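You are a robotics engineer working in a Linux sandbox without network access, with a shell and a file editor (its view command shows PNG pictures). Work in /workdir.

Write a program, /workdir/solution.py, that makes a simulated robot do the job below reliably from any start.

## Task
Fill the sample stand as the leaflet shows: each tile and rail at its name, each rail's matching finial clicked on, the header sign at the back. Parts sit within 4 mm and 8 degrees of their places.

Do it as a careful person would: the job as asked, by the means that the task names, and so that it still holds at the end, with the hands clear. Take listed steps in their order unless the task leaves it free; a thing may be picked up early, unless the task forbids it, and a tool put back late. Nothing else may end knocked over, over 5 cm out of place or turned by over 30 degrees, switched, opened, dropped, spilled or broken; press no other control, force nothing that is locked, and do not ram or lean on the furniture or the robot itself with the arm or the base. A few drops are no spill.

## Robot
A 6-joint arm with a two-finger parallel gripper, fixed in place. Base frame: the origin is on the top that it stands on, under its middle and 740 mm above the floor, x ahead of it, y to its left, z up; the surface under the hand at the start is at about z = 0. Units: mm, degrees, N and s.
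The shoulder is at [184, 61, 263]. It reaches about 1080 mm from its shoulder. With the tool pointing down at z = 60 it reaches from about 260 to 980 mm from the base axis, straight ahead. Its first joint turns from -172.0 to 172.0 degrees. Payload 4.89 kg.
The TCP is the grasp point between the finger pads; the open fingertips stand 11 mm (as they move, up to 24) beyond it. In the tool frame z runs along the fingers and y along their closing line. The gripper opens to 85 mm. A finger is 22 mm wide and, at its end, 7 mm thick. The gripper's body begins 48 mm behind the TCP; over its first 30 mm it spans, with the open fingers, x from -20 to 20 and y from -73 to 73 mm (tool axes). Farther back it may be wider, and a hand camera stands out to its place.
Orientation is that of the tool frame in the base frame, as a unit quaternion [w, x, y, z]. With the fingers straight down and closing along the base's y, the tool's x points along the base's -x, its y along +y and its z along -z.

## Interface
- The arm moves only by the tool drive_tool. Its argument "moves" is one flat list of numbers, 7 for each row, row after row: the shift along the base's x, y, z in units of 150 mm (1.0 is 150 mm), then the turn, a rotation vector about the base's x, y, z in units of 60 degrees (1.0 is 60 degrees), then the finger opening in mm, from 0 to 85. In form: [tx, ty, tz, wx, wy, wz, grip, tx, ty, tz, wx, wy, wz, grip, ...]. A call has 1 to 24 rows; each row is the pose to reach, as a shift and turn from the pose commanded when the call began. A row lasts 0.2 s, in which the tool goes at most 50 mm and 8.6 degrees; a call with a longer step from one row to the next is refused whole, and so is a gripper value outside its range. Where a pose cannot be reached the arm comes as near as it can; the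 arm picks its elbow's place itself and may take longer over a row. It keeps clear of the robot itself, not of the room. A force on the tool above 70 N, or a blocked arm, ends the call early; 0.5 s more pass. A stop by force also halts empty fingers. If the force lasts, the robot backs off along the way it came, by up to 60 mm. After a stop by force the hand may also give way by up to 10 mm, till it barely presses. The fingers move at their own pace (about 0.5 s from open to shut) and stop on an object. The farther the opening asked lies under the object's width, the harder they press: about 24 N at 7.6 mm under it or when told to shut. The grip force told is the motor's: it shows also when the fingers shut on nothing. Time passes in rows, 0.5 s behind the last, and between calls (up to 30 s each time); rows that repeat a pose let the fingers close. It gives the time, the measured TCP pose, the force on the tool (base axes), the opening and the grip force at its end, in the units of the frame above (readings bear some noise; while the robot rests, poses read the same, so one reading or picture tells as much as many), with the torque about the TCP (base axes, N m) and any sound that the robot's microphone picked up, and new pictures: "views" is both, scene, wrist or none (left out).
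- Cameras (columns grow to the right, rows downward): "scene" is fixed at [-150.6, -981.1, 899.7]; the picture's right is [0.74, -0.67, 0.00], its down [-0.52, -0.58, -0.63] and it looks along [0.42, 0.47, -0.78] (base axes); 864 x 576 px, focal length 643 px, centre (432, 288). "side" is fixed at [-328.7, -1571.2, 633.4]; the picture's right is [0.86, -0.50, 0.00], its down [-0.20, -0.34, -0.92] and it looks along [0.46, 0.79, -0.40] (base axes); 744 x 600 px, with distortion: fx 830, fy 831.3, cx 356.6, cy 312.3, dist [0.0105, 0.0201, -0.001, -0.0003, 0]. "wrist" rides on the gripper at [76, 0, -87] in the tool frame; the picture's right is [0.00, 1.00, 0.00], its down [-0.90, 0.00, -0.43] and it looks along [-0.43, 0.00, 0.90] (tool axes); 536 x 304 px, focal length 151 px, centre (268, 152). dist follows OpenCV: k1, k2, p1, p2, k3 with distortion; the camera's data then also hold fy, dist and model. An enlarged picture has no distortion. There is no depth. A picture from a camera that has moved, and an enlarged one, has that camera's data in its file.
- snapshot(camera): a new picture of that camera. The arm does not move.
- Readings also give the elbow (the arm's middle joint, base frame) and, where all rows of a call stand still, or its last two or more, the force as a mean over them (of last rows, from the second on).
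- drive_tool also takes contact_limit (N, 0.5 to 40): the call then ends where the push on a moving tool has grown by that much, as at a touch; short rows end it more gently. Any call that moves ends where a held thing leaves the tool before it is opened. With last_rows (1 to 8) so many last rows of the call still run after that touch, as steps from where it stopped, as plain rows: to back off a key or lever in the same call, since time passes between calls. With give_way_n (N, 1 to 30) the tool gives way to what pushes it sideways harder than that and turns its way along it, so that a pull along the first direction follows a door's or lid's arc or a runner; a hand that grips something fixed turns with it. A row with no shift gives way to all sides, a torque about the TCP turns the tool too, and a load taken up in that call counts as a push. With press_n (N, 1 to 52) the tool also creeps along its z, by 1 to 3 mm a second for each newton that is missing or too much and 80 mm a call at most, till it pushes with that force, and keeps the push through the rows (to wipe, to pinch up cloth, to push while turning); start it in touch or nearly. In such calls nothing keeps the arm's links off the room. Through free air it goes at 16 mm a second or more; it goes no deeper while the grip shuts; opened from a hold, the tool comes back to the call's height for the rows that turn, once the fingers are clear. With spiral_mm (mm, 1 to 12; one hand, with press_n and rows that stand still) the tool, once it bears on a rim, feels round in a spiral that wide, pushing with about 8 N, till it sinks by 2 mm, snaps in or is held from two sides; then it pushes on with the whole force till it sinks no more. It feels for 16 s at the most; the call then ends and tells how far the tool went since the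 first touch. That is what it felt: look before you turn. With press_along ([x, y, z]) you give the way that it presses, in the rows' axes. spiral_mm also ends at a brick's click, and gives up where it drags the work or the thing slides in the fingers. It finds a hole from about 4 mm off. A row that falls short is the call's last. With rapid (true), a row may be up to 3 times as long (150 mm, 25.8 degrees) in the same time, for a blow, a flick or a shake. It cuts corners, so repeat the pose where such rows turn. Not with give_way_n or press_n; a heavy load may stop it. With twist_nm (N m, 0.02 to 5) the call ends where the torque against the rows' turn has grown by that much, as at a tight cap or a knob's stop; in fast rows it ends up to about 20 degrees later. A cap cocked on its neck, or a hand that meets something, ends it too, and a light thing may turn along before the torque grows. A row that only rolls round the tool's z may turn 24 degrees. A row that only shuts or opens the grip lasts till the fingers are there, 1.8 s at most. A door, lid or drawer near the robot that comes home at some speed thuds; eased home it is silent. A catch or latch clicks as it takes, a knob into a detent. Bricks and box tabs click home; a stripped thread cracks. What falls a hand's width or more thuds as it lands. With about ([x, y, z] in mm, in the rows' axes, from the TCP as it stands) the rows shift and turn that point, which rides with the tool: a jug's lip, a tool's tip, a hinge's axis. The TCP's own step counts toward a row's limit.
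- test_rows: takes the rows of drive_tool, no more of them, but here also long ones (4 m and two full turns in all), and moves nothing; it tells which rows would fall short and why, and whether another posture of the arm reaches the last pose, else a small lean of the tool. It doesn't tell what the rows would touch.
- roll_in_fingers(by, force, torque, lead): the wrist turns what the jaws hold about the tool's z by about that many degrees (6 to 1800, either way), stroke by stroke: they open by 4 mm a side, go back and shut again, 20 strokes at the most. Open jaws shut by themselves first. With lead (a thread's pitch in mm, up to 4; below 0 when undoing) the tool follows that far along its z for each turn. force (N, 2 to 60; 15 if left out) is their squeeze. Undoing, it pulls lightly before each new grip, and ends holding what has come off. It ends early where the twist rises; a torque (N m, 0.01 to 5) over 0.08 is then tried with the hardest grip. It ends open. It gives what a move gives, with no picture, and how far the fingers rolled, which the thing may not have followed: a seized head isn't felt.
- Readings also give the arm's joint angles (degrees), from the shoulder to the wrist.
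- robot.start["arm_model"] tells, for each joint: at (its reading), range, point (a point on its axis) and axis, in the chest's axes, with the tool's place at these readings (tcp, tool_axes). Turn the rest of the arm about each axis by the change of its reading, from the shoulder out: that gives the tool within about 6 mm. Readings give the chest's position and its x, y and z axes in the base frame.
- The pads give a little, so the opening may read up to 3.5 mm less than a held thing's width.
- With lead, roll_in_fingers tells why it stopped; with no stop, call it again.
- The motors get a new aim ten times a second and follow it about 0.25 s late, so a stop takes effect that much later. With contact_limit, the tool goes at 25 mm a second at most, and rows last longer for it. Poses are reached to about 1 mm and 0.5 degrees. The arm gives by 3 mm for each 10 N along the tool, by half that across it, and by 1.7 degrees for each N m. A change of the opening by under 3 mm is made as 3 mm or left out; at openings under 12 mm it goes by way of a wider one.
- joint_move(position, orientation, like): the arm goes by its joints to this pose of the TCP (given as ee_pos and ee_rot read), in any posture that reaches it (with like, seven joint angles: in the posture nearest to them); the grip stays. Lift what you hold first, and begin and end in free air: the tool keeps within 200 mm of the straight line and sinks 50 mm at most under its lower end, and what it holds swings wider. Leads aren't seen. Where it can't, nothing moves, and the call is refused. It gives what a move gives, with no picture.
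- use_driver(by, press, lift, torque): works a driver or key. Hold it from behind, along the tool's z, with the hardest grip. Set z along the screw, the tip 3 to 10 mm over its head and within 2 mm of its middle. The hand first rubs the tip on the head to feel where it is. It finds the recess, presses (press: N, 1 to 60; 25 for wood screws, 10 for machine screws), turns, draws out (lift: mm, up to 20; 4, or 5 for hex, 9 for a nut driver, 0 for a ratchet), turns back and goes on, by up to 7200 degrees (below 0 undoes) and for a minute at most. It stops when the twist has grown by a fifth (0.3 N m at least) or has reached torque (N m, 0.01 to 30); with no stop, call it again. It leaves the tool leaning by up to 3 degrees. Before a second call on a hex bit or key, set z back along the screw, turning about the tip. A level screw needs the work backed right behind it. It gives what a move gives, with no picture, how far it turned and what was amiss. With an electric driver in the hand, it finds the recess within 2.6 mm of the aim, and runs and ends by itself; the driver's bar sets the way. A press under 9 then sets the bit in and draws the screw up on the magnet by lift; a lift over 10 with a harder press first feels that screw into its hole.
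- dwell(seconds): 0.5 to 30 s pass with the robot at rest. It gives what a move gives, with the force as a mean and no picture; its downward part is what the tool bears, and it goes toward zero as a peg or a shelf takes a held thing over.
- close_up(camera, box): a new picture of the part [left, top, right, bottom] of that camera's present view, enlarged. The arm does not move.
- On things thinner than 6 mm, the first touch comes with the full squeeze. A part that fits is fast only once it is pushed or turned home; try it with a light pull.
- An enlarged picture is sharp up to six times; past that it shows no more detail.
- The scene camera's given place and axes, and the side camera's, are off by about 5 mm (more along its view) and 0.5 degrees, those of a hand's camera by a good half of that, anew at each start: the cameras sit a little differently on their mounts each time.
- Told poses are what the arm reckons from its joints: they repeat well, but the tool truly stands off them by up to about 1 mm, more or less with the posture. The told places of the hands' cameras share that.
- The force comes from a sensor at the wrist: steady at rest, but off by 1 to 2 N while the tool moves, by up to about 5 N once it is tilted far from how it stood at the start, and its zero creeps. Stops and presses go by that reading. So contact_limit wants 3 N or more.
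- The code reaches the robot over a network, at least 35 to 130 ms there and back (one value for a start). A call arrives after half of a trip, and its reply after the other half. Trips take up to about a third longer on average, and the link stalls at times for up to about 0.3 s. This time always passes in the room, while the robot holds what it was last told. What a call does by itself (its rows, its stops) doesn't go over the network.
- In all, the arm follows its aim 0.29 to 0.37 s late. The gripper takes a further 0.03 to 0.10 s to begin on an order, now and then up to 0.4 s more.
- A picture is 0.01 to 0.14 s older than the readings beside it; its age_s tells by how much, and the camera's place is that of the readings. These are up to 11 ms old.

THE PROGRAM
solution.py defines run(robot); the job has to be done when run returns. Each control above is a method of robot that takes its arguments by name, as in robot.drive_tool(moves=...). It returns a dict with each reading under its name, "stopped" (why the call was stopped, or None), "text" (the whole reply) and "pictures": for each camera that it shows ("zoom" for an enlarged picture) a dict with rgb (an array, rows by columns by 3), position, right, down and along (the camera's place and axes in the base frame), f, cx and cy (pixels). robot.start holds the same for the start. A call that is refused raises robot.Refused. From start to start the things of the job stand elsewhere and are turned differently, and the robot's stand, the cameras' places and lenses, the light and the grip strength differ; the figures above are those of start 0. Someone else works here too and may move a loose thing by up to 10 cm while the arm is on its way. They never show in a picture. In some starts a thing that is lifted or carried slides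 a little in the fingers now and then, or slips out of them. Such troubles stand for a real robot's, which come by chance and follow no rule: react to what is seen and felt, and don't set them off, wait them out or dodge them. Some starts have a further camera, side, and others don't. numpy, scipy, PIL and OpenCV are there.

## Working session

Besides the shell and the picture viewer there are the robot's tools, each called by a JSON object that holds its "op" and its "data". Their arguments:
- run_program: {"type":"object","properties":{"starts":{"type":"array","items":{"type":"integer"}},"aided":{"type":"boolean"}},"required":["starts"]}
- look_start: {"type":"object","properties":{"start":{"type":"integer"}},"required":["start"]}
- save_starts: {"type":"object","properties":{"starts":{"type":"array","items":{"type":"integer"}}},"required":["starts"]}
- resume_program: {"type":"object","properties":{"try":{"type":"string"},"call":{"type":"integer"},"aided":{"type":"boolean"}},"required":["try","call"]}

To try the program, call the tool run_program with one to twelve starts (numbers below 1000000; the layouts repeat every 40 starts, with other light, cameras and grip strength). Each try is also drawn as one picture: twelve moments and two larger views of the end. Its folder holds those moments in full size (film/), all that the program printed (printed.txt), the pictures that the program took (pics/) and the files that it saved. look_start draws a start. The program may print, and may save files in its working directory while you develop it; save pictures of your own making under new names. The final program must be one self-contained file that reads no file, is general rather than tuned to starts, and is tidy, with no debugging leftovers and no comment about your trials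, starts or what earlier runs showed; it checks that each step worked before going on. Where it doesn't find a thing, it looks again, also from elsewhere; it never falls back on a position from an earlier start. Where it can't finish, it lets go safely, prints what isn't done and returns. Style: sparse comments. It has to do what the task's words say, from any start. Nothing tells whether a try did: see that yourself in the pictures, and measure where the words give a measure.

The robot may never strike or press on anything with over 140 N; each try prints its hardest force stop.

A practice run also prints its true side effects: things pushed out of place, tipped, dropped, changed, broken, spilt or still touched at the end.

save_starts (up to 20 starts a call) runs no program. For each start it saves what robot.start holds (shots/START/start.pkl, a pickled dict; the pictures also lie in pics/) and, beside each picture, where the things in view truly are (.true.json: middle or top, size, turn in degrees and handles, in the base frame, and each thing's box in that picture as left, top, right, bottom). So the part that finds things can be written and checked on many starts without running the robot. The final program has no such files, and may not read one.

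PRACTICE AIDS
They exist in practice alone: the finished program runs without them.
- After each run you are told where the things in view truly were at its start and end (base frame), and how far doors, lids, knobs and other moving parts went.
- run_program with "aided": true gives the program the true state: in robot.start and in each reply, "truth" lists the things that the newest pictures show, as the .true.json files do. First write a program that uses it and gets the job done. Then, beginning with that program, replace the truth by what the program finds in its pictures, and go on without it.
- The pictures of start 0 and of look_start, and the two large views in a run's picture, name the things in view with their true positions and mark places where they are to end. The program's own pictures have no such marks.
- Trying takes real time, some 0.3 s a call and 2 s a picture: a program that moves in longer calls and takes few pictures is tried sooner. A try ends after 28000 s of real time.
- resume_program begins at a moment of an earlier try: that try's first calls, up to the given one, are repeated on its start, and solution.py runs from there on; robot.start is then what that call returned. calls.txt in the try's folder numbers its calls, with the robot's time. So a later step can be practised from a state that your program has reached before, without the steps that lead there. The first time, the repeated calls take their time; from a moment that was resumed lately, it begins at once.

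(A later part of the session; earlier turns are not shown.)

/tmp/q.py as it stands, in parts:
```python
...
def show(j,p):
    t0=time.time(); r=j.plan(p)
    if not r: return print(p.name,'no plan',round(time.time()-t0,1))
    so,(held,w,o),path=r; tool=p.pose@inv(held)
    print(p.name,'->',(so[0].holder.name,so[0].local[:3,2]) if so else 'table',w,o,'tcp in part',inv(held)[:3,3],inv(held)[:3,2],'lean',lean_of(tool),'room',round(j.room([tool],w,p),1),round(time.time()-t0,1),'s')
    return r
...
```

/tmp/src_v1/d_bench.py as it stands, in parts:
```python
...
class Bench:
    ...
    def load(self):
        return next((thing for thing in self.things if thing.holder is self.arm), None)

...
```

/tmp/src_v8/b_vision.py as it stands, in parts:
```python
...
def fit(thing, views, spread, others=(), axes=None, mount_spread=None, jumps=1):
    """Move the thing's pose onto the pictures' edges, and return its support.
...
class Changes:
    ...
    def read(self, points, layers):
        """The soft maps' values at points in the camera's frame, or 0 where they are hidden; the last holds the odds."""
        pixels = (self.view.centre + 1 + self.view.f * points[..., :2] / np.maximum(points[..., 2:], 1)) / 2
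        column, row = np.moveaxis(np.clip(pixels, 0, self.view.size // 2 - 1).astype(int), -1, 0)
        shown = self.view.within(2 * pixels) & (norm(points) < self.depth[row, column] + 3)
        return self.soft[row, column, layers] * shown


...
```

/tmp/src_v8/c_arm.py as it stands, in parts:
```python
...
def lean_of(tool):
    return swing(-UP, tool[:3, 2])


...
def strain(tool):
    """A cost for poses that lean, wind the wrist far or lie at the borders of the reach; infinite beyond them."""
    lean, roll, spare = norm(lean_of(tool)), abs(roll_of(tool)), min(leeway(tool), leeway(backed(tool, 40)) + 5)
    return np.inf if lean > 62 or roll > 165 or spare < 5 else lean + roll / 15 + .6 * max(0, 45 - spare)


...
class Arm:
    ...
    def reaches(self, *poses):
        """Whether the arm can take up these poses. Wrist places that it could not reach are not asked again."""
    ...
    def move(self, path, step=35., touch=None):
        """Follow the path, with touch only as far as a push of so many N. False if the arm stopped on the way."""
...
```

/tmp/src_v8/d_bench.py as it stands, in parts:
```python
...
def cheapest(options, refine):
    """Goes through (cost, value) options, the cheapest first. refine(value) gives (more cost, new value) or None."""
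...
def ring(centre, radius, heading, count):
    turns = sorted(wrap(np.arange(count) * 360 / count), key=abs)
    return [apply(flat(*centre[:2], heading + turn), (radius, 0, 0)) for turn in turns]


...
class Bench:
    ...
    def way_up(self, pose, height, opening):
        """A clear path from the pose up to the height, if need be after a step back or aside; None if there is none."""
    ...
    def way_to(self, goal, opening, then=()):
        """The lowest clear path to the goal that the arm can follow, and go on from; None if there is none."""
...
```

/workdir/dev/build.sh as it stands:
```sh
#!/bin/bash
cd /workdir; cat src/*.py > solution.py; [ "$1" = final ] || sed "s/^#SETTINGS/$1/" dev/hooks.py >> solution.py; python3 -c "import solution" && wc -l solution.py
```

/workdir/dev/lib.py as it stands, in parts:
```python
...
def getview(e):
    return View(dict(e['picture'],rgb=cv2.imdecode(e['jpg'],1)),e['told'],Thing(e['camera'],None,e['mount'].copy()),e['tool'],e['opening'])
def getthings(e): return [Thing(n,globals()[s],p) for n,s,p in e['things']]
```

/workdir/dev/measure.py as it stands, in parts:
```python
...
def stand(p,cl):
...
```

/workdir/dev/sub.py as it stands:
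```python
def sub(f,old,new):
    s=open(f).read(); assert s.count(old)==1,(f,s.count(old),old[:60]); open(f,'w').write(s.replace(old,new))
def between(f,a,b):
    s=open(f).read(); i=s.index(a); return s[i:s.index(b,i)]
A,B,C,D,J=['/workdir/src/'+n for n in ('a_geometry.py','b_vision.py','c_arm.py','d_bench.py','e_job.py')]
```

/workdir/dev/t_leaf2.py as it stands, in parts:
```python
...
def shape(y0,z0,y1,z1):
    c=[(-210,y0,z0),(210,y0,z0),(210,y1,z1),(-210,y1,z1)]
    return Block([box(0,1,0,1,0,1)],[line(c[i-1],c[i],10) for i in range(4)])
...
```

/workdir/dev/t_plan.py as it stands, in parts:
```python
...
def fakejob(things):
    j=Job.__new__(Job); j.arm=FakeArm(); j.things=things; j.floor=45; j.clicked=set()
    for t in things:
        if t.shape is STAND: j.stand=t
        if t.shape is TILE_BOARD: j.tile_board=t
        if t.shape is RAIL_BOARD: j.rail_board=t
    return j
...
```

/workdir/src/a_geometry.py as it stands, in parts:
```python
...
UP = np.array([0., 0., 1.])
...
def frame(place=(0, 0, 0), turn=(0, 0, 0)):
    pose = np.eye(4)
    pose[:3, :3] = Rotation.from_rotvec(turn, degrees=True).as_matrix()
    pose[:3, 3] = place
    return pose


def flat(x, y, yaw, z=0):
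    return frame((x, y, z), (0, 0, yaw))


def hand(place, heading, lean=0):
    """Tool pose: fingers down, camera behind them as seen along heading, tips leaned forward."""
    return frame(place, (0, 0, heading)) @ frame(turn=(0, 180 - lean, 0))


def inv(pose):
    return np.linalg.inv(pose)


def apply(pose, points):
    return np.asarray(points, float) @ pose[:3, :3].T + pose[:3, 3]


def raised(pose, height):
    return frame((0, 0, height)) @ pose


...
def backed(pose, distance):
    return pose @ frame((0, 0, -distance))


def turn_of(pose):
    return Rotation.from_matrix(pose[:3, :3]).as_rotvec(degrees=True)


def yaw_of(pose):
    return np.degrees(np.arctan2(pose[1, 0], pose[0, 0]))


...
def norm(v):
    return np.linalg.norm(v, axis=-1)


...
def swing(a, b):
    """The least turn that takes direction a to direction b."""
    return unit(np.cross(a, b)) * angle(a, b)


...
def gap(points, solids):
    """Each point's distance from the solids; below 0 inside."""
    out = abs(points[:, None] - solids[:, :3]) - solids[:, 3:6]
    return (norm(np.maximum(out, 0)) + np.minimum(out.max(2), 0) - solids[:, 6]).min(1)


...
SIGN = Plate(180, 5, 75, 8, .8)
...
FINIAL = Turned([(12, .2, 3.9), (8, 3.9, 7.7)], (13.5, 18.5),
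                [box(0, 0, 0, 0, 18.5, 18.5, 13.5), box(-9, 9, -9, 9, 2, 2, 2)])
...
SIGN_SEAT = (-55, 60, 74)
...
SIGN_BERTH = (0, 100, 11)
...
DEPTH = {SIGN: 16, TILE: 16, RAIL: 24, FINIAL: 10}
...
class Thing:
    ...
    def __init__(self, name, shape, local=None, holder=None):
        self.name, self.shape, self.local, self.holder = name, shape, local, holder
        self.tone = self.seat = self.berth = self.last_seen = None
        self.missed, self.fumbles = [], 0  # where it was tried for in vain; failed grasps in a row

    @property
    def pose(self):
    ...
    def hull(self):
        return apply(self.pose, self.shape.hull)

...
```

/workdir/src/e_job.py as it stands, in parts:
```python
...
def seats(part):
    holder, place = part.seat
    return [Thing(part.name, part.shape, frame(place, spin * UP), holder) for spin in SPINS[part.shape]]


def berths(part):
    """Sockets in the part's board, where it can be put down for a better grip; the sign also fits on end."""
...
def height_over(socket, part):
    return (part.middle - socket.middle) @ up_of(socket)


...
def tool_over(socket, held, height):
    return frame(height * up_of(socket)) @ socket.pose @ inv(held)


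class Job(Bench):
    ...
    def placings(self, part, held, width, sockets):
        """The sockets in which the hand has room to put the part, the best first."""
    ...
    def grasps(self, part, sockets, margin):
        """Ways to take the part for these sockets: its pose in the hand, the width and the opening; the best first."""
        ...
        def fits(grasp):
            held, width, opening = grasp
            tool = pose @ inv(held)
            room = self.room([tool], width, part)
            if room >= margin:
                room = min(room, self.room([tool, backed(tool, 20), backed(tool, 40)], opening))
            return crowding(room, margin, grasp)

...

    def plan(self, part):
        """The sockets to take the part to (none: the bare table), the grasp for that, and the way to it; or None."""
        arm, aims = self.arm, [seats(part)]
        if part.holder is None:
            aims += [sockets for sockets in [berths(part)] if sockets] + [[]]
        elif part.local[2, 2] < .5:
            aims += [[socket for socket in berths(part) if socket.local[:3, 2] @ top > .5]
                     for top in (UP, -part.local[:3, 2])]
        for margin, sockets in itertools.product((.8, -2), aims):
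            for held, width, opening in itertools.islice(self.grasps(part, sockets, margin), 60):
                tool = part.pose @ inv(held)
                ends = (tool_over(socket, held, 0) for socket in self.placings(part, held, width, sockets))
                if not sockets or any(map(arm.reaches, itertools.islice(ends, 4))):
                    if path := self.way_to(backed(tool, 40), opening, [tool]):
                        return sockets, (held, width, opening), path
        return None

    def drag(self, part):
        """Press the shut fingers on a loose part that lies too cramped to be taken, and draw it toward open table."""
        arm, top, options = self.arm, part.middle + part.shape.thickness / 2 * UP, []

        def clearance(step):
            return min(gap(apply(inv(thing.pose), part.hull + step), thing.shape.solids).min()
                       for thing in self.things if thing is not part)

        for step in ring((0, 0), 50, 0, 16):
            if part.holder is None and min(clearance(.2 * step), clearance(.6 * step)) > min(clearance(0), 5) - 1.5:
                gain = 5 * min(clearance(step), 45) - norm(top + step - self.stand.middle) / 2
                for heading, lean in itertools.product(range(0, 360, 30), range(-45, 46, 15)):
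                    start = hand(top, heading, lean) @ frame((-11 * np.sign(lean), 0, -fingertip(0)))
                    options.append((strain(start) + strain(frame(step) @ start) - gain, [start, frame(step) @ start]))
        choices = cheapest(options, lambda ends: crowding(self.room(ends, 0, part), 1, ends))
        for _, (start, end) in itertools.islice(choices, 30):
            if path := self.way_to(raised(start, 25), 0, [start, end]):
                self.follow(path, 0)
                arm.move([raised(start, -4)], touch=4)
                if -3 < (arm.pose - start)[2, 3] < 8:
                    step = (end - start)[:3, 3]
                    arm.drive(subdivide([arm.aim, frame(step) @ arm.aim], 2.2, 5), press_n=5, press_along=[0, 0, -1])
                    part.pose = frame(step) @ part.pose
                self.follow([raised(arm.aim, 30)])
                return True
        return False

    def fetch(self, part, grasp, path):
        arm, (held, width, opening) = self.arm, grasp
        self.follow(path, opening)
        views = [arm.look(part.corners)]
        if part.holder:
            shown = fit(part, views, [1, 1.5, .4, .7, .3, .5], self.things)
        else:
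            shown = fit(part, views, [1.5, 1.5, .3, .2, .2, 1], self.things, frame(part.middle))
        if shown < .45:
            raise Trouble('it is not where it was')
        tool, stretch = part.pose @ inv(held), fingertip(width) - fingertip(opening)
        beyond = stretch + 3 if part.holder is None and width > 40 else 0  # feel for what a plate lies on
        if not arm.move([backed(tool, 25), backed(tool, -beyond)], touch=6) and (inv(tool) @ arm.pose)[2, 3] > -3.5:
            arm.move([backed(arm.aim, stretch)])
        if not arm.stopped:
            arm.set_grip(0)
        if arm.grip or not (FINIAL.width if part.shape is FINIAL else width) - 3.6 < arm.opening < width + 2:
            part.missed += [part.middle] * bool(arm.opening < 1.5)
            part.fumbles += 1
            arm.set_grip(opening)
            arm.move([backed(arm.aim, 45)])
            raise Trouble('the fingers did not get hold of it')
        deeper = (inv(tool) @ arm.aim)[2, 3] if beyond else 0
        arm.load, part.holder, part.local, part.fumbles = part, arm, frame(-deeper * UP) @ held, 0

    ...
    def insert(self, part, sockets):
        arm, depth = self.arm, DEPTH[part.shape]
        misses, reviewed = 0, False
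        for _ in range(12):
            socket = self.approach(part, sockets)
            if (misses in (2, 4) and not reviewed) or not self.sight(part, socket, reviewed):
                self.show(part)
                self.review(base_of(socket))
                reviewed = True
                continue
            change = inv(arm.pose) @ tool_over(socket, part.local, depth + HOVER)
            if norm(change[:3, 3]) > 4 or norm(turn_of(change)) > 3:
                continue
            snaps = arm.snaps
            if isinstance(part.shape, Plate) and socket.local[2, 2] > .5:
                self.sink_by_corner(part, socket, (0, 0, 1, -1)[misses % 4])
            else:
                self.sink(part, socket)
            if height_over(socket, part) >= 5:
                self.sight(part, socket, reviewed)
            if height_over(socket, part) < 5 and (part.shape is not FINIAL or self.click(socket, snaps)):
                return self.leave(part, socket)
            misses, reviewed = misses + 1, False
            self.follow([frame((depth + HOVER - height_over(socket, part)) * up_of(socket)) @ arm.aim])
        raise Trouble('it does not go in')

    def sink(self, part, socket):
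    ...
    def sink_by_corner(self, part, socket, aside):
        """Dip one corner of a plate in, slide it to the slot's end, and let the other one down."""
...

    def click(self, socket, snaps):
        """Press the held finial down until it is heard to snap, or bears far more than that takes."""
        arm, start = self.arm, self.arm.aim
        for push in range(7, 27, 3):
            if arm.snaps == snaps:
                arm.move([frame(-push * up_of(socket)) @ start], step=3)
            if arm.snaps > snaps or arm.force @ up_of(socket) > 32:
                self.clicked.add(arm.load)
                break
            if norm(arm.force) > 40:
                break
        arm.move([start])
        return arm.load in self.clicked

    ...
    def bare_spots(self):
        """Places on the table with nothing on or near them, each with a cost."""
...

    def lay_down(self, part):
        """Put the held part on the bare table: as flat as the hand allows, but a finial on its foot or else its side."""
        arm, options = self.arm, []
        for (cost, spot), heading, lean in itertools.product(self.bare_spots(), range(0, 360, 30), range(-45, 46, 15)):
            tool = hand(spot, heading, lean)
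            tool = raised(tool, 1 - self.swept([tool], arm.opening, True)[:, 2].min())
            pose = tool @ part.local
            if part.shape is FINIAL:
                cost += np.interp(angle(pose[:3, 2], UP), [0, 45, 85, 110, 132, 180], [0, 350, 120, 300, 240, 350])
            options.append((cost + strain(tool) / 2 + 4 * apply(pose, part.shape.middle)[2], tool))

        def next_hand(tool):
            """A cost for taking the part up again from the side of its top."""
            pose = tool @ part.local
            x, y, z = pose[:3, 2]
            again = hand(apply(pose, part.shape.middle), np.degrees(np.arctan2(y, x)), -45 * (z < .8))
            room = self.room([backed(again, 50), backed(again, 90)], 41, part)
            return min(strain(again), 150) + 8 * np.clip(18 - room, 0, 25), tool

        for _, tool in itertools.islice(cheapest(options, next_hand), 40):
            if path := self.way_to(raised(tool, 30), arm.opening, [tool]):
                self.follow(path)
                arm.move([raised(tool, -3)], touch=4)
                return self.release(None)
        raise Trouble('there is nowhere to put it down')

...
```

View /tmp/o.png

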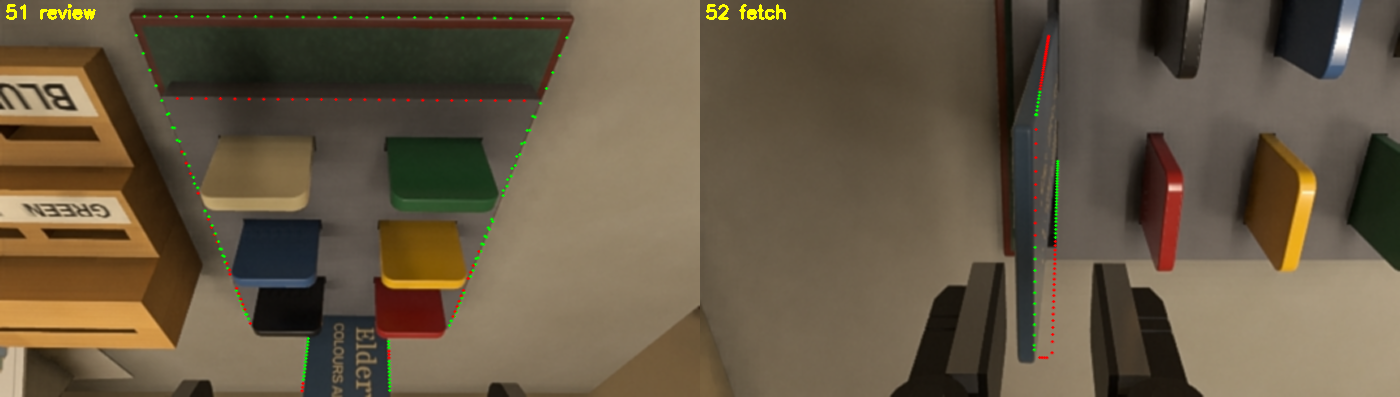

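```bash
cd /workdir; cp -r src /tmp/src_v9; cat > /tmp/e.py <<'E'
exec(open('/workdir/dev/sub.py').read())
# fetch: axes at the foot, back off after feeling
sub(J, '''            shown = fit(part, views, [1, 1.5, .4, .7, .3, .5], self.things)
''', '''            foot = frame((*part.middle[:2], part.hull[:, 2].min()), turn_of(part.holder.pose))
            shown = fit(part, views, [1, 1.5, .4, .7, .3, .5], self.things, foot)
''')
sub(J, '''        beyond = stretch + 3 if part.holder is None and width > 40 else 0  # feel for what a plate lies on
        if not arm.move([backed(tool, 25), backed(tool, -beyond)], touch=6) and (inv(tool) @ arm.pose)[2, 3] > -3.5:
            arm.move([backed(arm.aim, stretch)])
''', '''        beyond = stretch + 5 if part.holder is None and width > 40 else 0  # feel for what a plate lies on
        arm.move([backed(tool, 25), backed(tool, -beyond)], touch=6 - 2 * bool(beyond))
        if (arm.stopped or beyond) and (inv(tool) @ arm.pose)[2, 3] > -3.5:
            arm.move([backed(arm.aim, stretch + .5)])  # the fingers grow longer as they shut
''')
# drag: never back to where it was, or was to go
sub(J, '''            if part.holder is None and min(clearance(.2 * step), clearance(.6 * step)) > min(clearance(0), 5) - 1.5:
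''', '''            fresh = part.holder is None and all(norm(part.middle + step - place) > 30 for place in part.trail)
            if fresh and min(clearance(.2 * step), clearance(.6 * step)) > min(clearance(0), 5) - 1.5:
''')
sub(J, '''                if -3 < (arm.pose - start)[2, 3] < 8:
                    step = (end - start)[:3, 3]
''', '''                step = (end - start)[:3, 3]
                part.trail += [part.middle, part.middle + step]
                if -3 < (arm.pose - start)[2, 3] < 8:
''')
sub(A, "        self.missed, self.fumbles = [], 0  # where it was tried for in vain; failed grasps in a row\n",
 "        self.missed, self.fumbles = [], 0  # where it was tried for in vain; failed grasps in a row\n        self.trail = []  # where it was dragged from and to\n")
# plates on end
sub(J, '''            if isinstance(part.shape, Plate) and socket.local[2, 2] > .5:
                self.sink_by_corner(part, socket, (0, 0, 1, -1)[misses % 4])
            else:
                self.sink(part, socket)
''', '''            if not isinstance(part.shape, Plate):
                self.sink(part, socket)
            elif socket.local[2, 2] > .5:
                self.sink_by_corner(part, socket, (0, 0, 1, -1)[misses % 4])
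            else:
                self.sink_on_end(part, socket)
''')
sub(J, '''    def click(self, socket, snaps):''', '''    def sink_on_end(self, part, socket):
        """Dab for the slot from side to side; slid over the rim, the plate would swivel in the fingers."""
        arm, depth = self.arm, DEPTH[part.shape]
        for aside in (0, 1.5, -1.5, 3, -3, 4.5, -4.5):
            over, dipped, home = (frame(aside * socket.pose[:3, 1]) @ tool_over(socket, part.local, height)
                                  for height in (depth + 4, depth - 8, -5))
            if arm.move([over], touch=5):
                arm.move([dipped], step=2, touch=5)
            if height_over(socket, part) < depth - 4:
                arm.move([home], touch=9)
                return
            arm.move([raised(arm.aim, 4)])

    def click(self, socket, snaps):''')
# lay down where it can be taken on
sub(J, '''        def next_hand(tool):
            """A cost for taking the part up again from the side of its top."""
            pose = tool @ part.local
            x, y, z = pose[:3, 2]
            again = hand(apply(pose, part.shape.middle), np.degrees(np.arctan2(y, x)), -45 * (z < .8))
            room = self.room([backed(again, 50), backed(again, 90)], 41, part)
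            return min(strain(again), 150) + 8 * np.clip(18 - room, 0, 25), tool

        for _, tool in itertools.islice(cheapest(options, next_hand), 40):
''', '''        def next_hand(tool):
            """A cost for taking the part up again from the side of its top; the sign, from either end."""
            pose, costs = tool @ part.local, []
            for x, y, z in (pose[:3, 0], -pose[:3, 0]) if part.shape is SIGN else (pose[:3, 2],):
                again = hand(apply(pose, part.shape.middle), np.degrees(np.arctan2(y, x)), -45 * (z < .8))
                room = self.room([backed(again, 50), backed(again, 90)], 41, part)
                costs.append(min(strain(again), 150) + 8 * np.clip(18 - room, 0, 25))
            return min(costs), tool

        tools = [tool for _, tool in itertools.islice(cheapest(options, next_hand), 40)]
        proven = (tool for tool in tools[:24] if part.shape is FINIAL or self.leads_on(part, tool @ part.local))
        for tool in itertools.chain(proven, tools):
''')
sub(J, '''    def lay_down(self, part):''', '''    def leads_on(self, part, pose):
        """Whether the held plate or rail, once it has toppled flat from this pose, could be taken to a socket."""
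        job, trial, middle = copy.copy(self), copy.copy(part), apply(pose, part.shape.middle)
        upper = pose[2, 1] * pose[:3, 1] if isinstance(part.shape, Plate) else UP - pose[2, 2] * pose[:3, 2]
        toppling = frame((*middle[:2], part.shape.thickness / 2), swing(upper, UP)) @ frame(-middle)
        trial.holder, trial.local = None, toppling @ pose
        job.things, job.arm = [trial if thing is part else thing for thing in self.things], copy.copy(self.arm)
        job.arm.load = None
        plan = job.plan(trial)
        return bool(plan and plan[0])

    def lay_down(self, part):''')
E
python3 /tmp/e.py; dev/build.sh "DROPS = ['sign','sign','tile','rail']; PATIENCE = 3200"; cat > /tmp/q3.py <<'E'
exec(open('/tmp/q.py').read().split("L=load")[0])
L=load('31:102'); th=getthings(L[77]); j=fakejob(th); p=[t for t in th if t.shape is SIGN][0]; p.pose=L[77]['fits'][-1][2]
p.seat=(j.stand,SIGN_SEAT); p.berth=(j.tile_board,SIGN_BERTH)
so,(held,w,o),path=show(j,p)
j.arm.aim=j.arm.pose=raised(p.pose@inv(held),22); j.arm.load=p; p.holder=j.arm; p.local=held; j.arm.opening=75
j.arm.first_views={'scene':getview(L[1]) if L[1]['camera']=='scene' else getview(L[0])}; j.arm.look=lambda *a: j.arm.first_views['scene']
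print(j.bare_spots())
def follow(path,o=None): j.arm.aim=j.arm.pose=path[-1]
j.follow=follow; j.arm.move=lambda path,**k: follow([raised(path[-1],3)]); j.release=lambda h: print('released',p.middle,p.pose[:3,0])
lo=j.leads_on
def leads(part,pose):
    t0=time.time(); r=Job.leads_on(j,part,pose); print(r,apply(pose,SIGN.middle),pose[:3,0],round(time.time()-t0,1)); return r
j.leads_on=leads
j.lay_down(p)
E
python3 /tmp/q3.py
```

```text
2178 solution.py
header sign -> table 75 85 tcp in part [12.   14.47 37.5 ] [-0. -1.  0.] lean [-0.24  0.12  0.  ] room 2.2 2.8 s
[(np.float64(62.255976383369145), array([  79.53, -481.84,    0.  ])), (np.float64(76.84315752669161), array([  -0.47, -481.84,    0.  ])), (np.float64(84.86273431865041), array([  -0.47, -561.84,    0.  ])), (np.float64(95.02598220699383), array([  -0.47, -641.84,    0.  ]))]
False [  79.53 -493.84    3.5 ] [0. 1. 0.] 2.8
False [  85.53 -492.23    3.5 ] [-0.5   0.87  0.  ] 3.6
False [  89.92 -487.84    3.5 ] [-0.87  0.5   0.  ] 2.7
False [  73.53 -471.44    3.5 ] [ 0.5  -0.87  0.  ] 2.3
False [  69.13 -475.84    3.5 ] [ 0.87 -0.5   0.  ] 2.6
False [  67.53 -481.84    3.5 ] [1. 0. 0.] 2.7
False [  91.53 -481.84    3.5 ] [-1. -0.  0.] 4.3
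False [  69.13 -487.84    3.5 ] [0.87 0.5  0.  ] 3.8
False [  73.53 -492.23    3.5 ] [0.5  0.87 0.  ] 4.2
False [  89.92 -475.84    3.5 ] [-0.87 -0.5   0.  ] 3.5
False [  85.53 -471.44    3.5 ] [-0.5  -0.87  0.  ] 4.7
False [   5.53 -572.23    3.5 ] [-0.5   0.87  0.  ] 3.4
False [   9.92 -567.84    3.5 ] [-0.87  0.5   0.  ] 2.4
False [  -6.47 -551.44    3.5 ] [ 0.5  -0.87  0.  ] 2.4
False [ -10.87 -555.84    3.5 ] [ 0.87 -0.5   0.  ] 2.0
False [ -12.47 -561.84    3.5 ] [1. 0. 0.] 2.8
False [  -0.47 -573.84    3.5 ] [0. 1. 0.] 2.1
False [  11.53 -561.84    3.5 ] [-1. -0.  0.] 3.5
False [ -10.87 -567.84    3.5 ] [0.87 0.5  0.  ] 3.5
False [   5.53 -652.23    3.5 ] [-0.5   0.87  0.  ] 3.0
False [  -0.47 -653.84    3.5 ] [0. 1. 0.] 2.4
False [   9.92 -647.84    3.5 ] [-0.87  0.5   0.  ] 2.8
False [  -6.47 -631.44    3.5 ] [ 0.5  -0.87  0.  ] 3.0
False [   9.92 -555.84    3.5 ] [-0.87 -0.5   0.  ] 3.0
released [  79.53 -493.84    3.5 ] [0. 1. 0.]
```

```bash
cd /workdir; cat > /tmp/q4.py <<'E'
exec(open('/tmp/q.py').read().split("L=load")[0])
L=load('31:102'); th=getthings(L[77]); j=fakejob(th); p=[t for t in th if t.shape is SIGN][0]; p.pose=L[77]['fits'][-1][2]
for t in th: print(t.name,t.middle,round(yaw_of(t.pose)))
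p.seat=(j.stand,SIGN_SEAT); p.berth=(j.tile_board,SIGN_BERTH)
for so in (seats(p),berths(p)):
  for held,w,o in itertools.islice(j.grasps(p,so,-2),60):
    tool=p.pose@inv(held)
    print(w,o,inv(held)[:3,3],inv(held)[:3,2],lean_of(tool),round(j.room([tool],w,p),1),[(round(min(999,strain(tool_over(s,held,0)))),round(j.room([tool_over(s,held,0)],82,p))) for s in so])
E
python3 /tmp/q4.py
```

```text
robot [0. 0. 0.] 0
stand [ 319.53 -481.84   -0.07] -91
wall [ 308.32 -472.24    0.  ] -90
rail board [ 319.78 -769.92   -0.31] -90
nickel rail [ 370.43 -715.5    50.81] -90
brass rail [ 369.96 -770.43   50.76] -90
copper rail [ 369.45 -825.56   50.72] -90
leaflet [ 448.79 -748.74    0.  ] -95
tile board [ 323.17 -178.63   -0.3 ] -89
green tile [ 247.61 -131.51   46.64] -89
yellow tile [ 307.75 -130.52   46.63] -89
red tile [ 367.77 -130.32   46.66] -89
cream tile [ 248.63 -227.5    46.72] -89
blue tile [ 308.62 -226.65   46.7 ] -89
black tile [ 368.65 -225.87   46.71] -89
header sign [  69.18 -482.31    2.39] 0
75 85 [21.74 16.86 37.5 ] [-0.5  -0.87  0.  ] [-0.2  30.12  0.  ] 1.0 [(999, -69), (999, -114), (999, -116), (71, -68), (999, -116), (999, 14)]
75 85 [21.74 16.86 37.5 ] [-0.5  -0.87  0.  ] [-0.2  30.12  0.  ] 1.0 [(999, -69), (999, -114), (999, -116), (61, -68), (999, -116), (999, 23)]
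75 85 [22.94 16.6  37.5 ] [-0.71 -0.71  0.  ] [-0.16 45.12  0.  ] 0.7 [(999, -32), (999, -114), (999, -171), (55, -31), (999, -175), (999, 25)]
75 85 [22.94 16.6  37.5 ] [-0.71 -0.71  0.  ] [-0.16 45.12  0.  ] 0.7 [(999, -32), (999, -114), (999, -171), (47, -31), (999, -175), (999, 25)]
75 85 [23.63 14.8  37.5 ] [-0.87 -0.5  -0.  ] [-0.1  60.12  0.  ] 0.2 [(999, -26), (999, -114), (999, -209), (40, 25), (999, -217), (46, 25)]
```

```bash
cd /workdir; cat > /tmp/e.py <<'E'
exec(open('/workdir/dev/sub.py').read())
sub(J, '''            room = self.room([tool], width, part)
            if room >= margin:''', '''            room = self.room([raised(tool, 1.2 * (width > 40))], width, part)
            if room >= margin:''')
E
python3 /tmp/e.py; dev/build.sh "DROPS = ['sign','sign','tile','rail']; PATIENCE = 3200"; python3 /tmp/q4.py | tail -6; sed -i 's/^so,(held,w,o),path=show(j,p)/show(j,p); held=inv(frame((12,14.47,37.5))@frame(turn=(90,0,0))); print(inv(held)[:3,2])/' /tmp/q3.py; python3 /tmp/q3.py
```

```text
2178 solution.py
header sign [  69.18 -482.31    2.39] 0
75 85 [21.74 16.86 37.5 ] [-0.5  -0.87  0.  ] [-0.2  30.12  0.  ] 1.0 [(999, -69), (999, -114), (999, -116), (71, -68), (999, -116), (999, 14)]
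75 85 [21.74 16.86 37.5 ] [-0.5  -0.87  0.  ] [-0.2  30.12  0.  ] 1.0 [(999, -69), (999, -114), (999, -116), (61, -68), (999, -116), (999, 23)]
75 85 [22.94 16.6  37.5 ] [-0.71 -0.71  0.  ] [-0.16 45.12  0.  ] 0.7 [(999, -32), (999, -114), (999, -171), (55, -31), (999, -175), (999, 25)]
75 85 [22.94 16.6  37.5 ] [-0.71 -0.71  0.  ] [-0.16 45.12  0.  ] 0.7 [(999, -32), (999, -114), (999, -171), (47, -31), (999, -175), (999, 25)]
75 85 [23.63 14.8  37.5 ] [-0.87 -0.5  -0.  ] [-0.1  60.12  0.  ] 0.2 [(999, -26), (999, -114), (999, -209), (40, 25), (999, -217), (46, 25)]
header sign -> table 75 85 tcp in part [12.   12.97 37.5 ] [-0. -1.  0.] lean [-0.24  0.12  0.  ] room 0.7 3.8 s
[ 0. -1.  0.]
[(np.float64(62.255976383369145), array([  79.53, -481.84,    0.  ])), (np.float64(76.84315752669161), array([  -0.47, -481.84,    0.  ])), (np.float64(84.86273431865041), array([  -0.47, -561.84,    0.  ])), (np.float64(95.02598220699383), array([  -0.47, -641.84,    0.  ]))]
False [  79.53 -493.84    3.5 ] [ 0.  1. -0.] 2.2
False [  85.53 -492.23    3.5 ] [-0.5   0.87 -0.  ] 2.9
False [  89.92 -487.84    3.5 ] [-0.87  0.5  -0.  ] 2.9
False [  73.53 -471.44    3.5 ] [ 0.5  -0.87 -0.  ] 3.5
False [  69.13 -475.84    3.5 ] [ 0.87 -0.5  -0.  ] 2.8
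False [  67.53 -481.84    3.5 ] [ 1. -0. -0.] 2.9
False [  91.53 -481.84    3.5 ] [-1.  0. -0.] 3.8
False [  69.13 -487.84    3.5 ] [ 0.87  0.5  -0.  ] 3.7
False [  73.53 -492.23    3.5 ] [ 0.5   0.87 -0.  ] 3.6
False [  89.92 -475.84    3.5 ] [-0.87 -0.5  -0.  ] 3.2
False [  85.53 -471.44    3.5 ] [-0.5  -0.87 -0.  ] 4.2
False [   5.53 -572.23    3.5 ] [-0.5   0.87 -0.  ] 3.0
False [   9.92 -567.84    3.5 ] [-0.87  0.5  -0.  ] 4.0
False [  -6.47 -551.44    3.5 ] [ 0.5  -0.87 -0.  ] 2.2
False [ -10.87 -555.84    3.5 ] [ 0.87 -0.5  -0.  ] 2.2
False [ -12.47 -561.84    3.5 ] [ 1. -0. -0.] 3.9
False [  -0.47 -573.84    3.5 ] [ 0.  1. -0.] 3.0
False [  11.53 -561.84    3.5 ] [-1.  0. -0.] 2.5
False [ -10.87 -567.84    3.5 ] [ 0.87  0.5  -0.  ] 2.4
False [   5.53 -652.23    3.5 ] [-0.5   0.87 -0.  ] 2.8
False [  -0.47 -653.84    3.5 ] [ 0.  1. -0.] 2.2
False [   9.92 -647.84    3.5 ] [-0.87  0.5  -0.  ] 3.6
False [  -6.47 -631.44    3.5 ] [ 0.5  -0.87 -0.  ] 2.9
False [   9.92 -555.84    3.5 ] [-0.87 -0.5  -0.  ] 2.3
released [  79.53 -493.84    3.5 ] [ 0.  1. -0.]
```

```bash
cd /workdir; cat >> /tmp/q4.py <<'E'
print('--')
so=berths(p)
for x,y,yaw in ((69,-482,0),(80,-482,90),(80,-482,45),(80,-482,135),(0,-560,90),(0,-560,0),(0,-560,45),(0,-560,135),(100,-380,90),(120,-600,90),(500,100,0),(500,100,90)):
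  p.pose=raised(flat(x,y,yaw)@frame(turn=(-90,0,0))@frame(-SIGN.middle),2.5)
  print(x,y,yaw)
  for held,w,o in itertools.islice(j.grasps(p,so,.8),60):
    tool=p.pose@inv(held)
    ends=[j.arm.reaches(tool_over(s,held,0)) for s in j.placings(p,held,w,so)]
    if ends: print('  ',w,o,inv(held)[:3,2],lean_of(tool),round(j.room([tool],w,p),1),ends,round(j.room([backed(tool,40)],o),1),bool(j.way_up(backed(tool,40),140,o)),bool(j.way_to(backed(tool,40),o,[tool])))
E
python3 /tmp/q4.py | sed -n '/^--/,$p'
```

```text
--
69 -482 0
80 -482 90
80 -482 45
80 -482 135
0 -560 90
0 -560 0
0 -560 45
0 -560 135
100 -380 90
120 -600 90
500 100 0
500 100 90
```

```bash
cd /workdir; cat > /tmp/e.py <<'E'
exec(open('/workdir/dev/sub.py').read())
sub(J, '''            room = self.room([raised(tool, 1.2 * (width > 40))], width, part)
''', '''            room = self.room([tool], width, part)
''')
sub(J, '''        for margin, sockets in itertools.product((.8, -2), aims):
''', '''        tries = list(itertools.product((.8, -2), aims))
        if part.shape is not FINIAL and self.clearance(part) > 20:
            tries.sort(key=lambda option: not option[1])  # from open table to open table gains least
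        for margin, sockets in tries:
''')
sub(J, '''    def plan(self, part):''', '''    def clearance(self, part, step=0):
        """How far the part, shifted by the step, stays from the other things."""
        return min(gap(apply(inv(thing.pose), part.hull + step), thing.shape.solids).min()
                   for thing in self.things if thing is not part)

    def plan(self, part):''')
sub(J, between(J, "\n        def clearance(step):", "                for heading, lean in itertools.product(range(0, 360, 30), range(-45, 46, 15)):\n                    start"), '''        least = min(self.clearance(part), 5) - 1.5
        for step in ring((0, 0), 50, 0, 16):
            fresh = part.holder is None and all(norm(part.middle + step - place) > 30 for place in part.trail)
            if fresh and all(self.clearance(part, share * step) > least for share in (.2, .6)):
                gain = 5 * min(self.clearance(part, step), 45) - norm(top + step - self.stand.middle) / 2
''')
E
python3 /tmp/e.py; dev/build.sh "DROPS = ['sign','sign','tile','rail']; PATIENCE = 3200"; python3 /tmp/q3.py; sed -n '/def drag/,/def lift/p' src/e_job.py
```

```text
2182 solution.py
header sign -> ('tile board', array([0., 0., 1.])) 75 85 tcp in part [23.63 14.8  37.5 ] [-0.87 -0.5  -0.  ] lean [-0.1  60.12  0.  ] room 0.2 3.8 s
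[ 0. -1.  0.]
[(np.float64(62.255976383369145), array([  79.53, -481.84,    0.  ])), (np.float64(76.84315752669161), array([  -0.47, -481.84,    0.  ])), (np.float64(84.86273431865041), array([  -0.47, -561.84,    0.  ])), (np.float64(95.02598220699383), array([  -0.47, -641.84,    0.  ]))]
True [  79.53 -493.84    3.5 ] [ 0.  1. -0.] 2.7
released [  79.53 -493.84    3.5 ] [ 0.  1. -0.]
    def drag(self, part):
        """Press the shut fingers on a loose part that lies too cramped to be taken, and draw it toward open table."""
        arm, top, options = self.arm, part.middle + part.shape.thickness / 2 * UP, []
        least = min(self.clearance(part), 5) - 1.5
        for step in ring((0, 0), 50, 0, 16):
            fresh = part.holder is None and all(norm(part.middle + step - place) > 30 for place in part.trail)
            if fresh and all(self.clearance(part, share * step) > least for share in (.2, .6)):
                gain = 5 * min(self.clearance(part, step), 45) - norm(top + step - self.stand.middle) / 2
                for heading, lean in itertools.product(range(0, 360, 30), range(-45, 46, 15)):
                    start = hand(top, heading, lean) @ frame((-11 * np.sign(lean), 0, -fingertip(0)))
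                    options.append((strain(start) + strain(frame(step) @ start) - gain, [start, frame(step) @ start]))
        choices = cheapest(options, lambda ends: crowding(self.room(ends, 0, part), 1, ends))
        for _, (start, end) in itertools.islice(choices, 30):
            if path := self.way_to(raised(start, 25), 0, [start, end]):
                self.follow(path, 0)
                arm.move([raised(start, -4)], touch=4)
                step = (end - start)[:3, 3]
                part.trail += [part.middle, part.middle + step]
                if -3 < (arm.pose - start)[2, 3] < 8:
                    arm.drive(subdivide([arm.aim, frame(step) @ arm.aim], 2.2, 5), press_n=5, press_along=[0, 0, -1])
                    part.pose = frame(step) @ part.pose
                self.follow([raised(arm.aim, 30)])
                return True
        return False

    def fetch(self, part, grasp, path):
        arm, (held, width, opening) = self.arm, grasp
        self.follow(path, opening)
        views = [arm.look(part.corners)]
        if part.holder:
            foot = frame((*part.middle[:2], part.hull[:, 2].min()), turn_of(part.holder.pose))
            shown = fit(part, views, [1, 1.5, .4, .7, .3, .5], self.things, foot)
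        else:
            shown = fit(part, views, [1.5, 1.5, .3, .2, .2, 1], self.things, frame(part.middle))
        if shown < .45:
            raise Trouble('it is not where it was')
        tool, stretch = part.pose @ inv(held), fingertip(width) - fingertip(opening)
        beyond = stretch + 5 if part.holder is None and width > 40 else 0  # feel for what a plate lies on
        arm.move([backed(tool, 25), backed(tool, -beyond)], touch=6 - 2 * bool(beyond))
        if (arm.stopped or beyond) and (inv(tool) @ arm.pose)[2, 3] > -3.5:
            arm.move([backed(arm.aim, stretch + .5)])  # the fingers grow longer as they shut
        if not arm.stopped:
            arm.set_grip(0)
        if arm.grip or not (FINIAL.width if part.shape is FINIAL else width) - 3.6 < arm.opening < width + 2:
            part.missed += [part.middle] * bool(arm.opening < 1.5)
            part.fumbles += 1
            arm.set_grip(opening)
            arm.move([backed(arm.aim, 45)])
            raise Trouble('the fingers did not get hold of it')
        deeper = (inv(tool) @ arm.aim)[2, 3] if beyond else 0
        arm.load, part.holder, part.local, part.fumbles = part, arm, frame(-deeper * UP) @ held, 0

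    def lift(self, part, opening):
```

```bash
cd /workdir; dev/build.sh "DROPS = ['sign','sign','sign','tile']; PATIENCE = 3200"
```

```text
2182 solution.py
```

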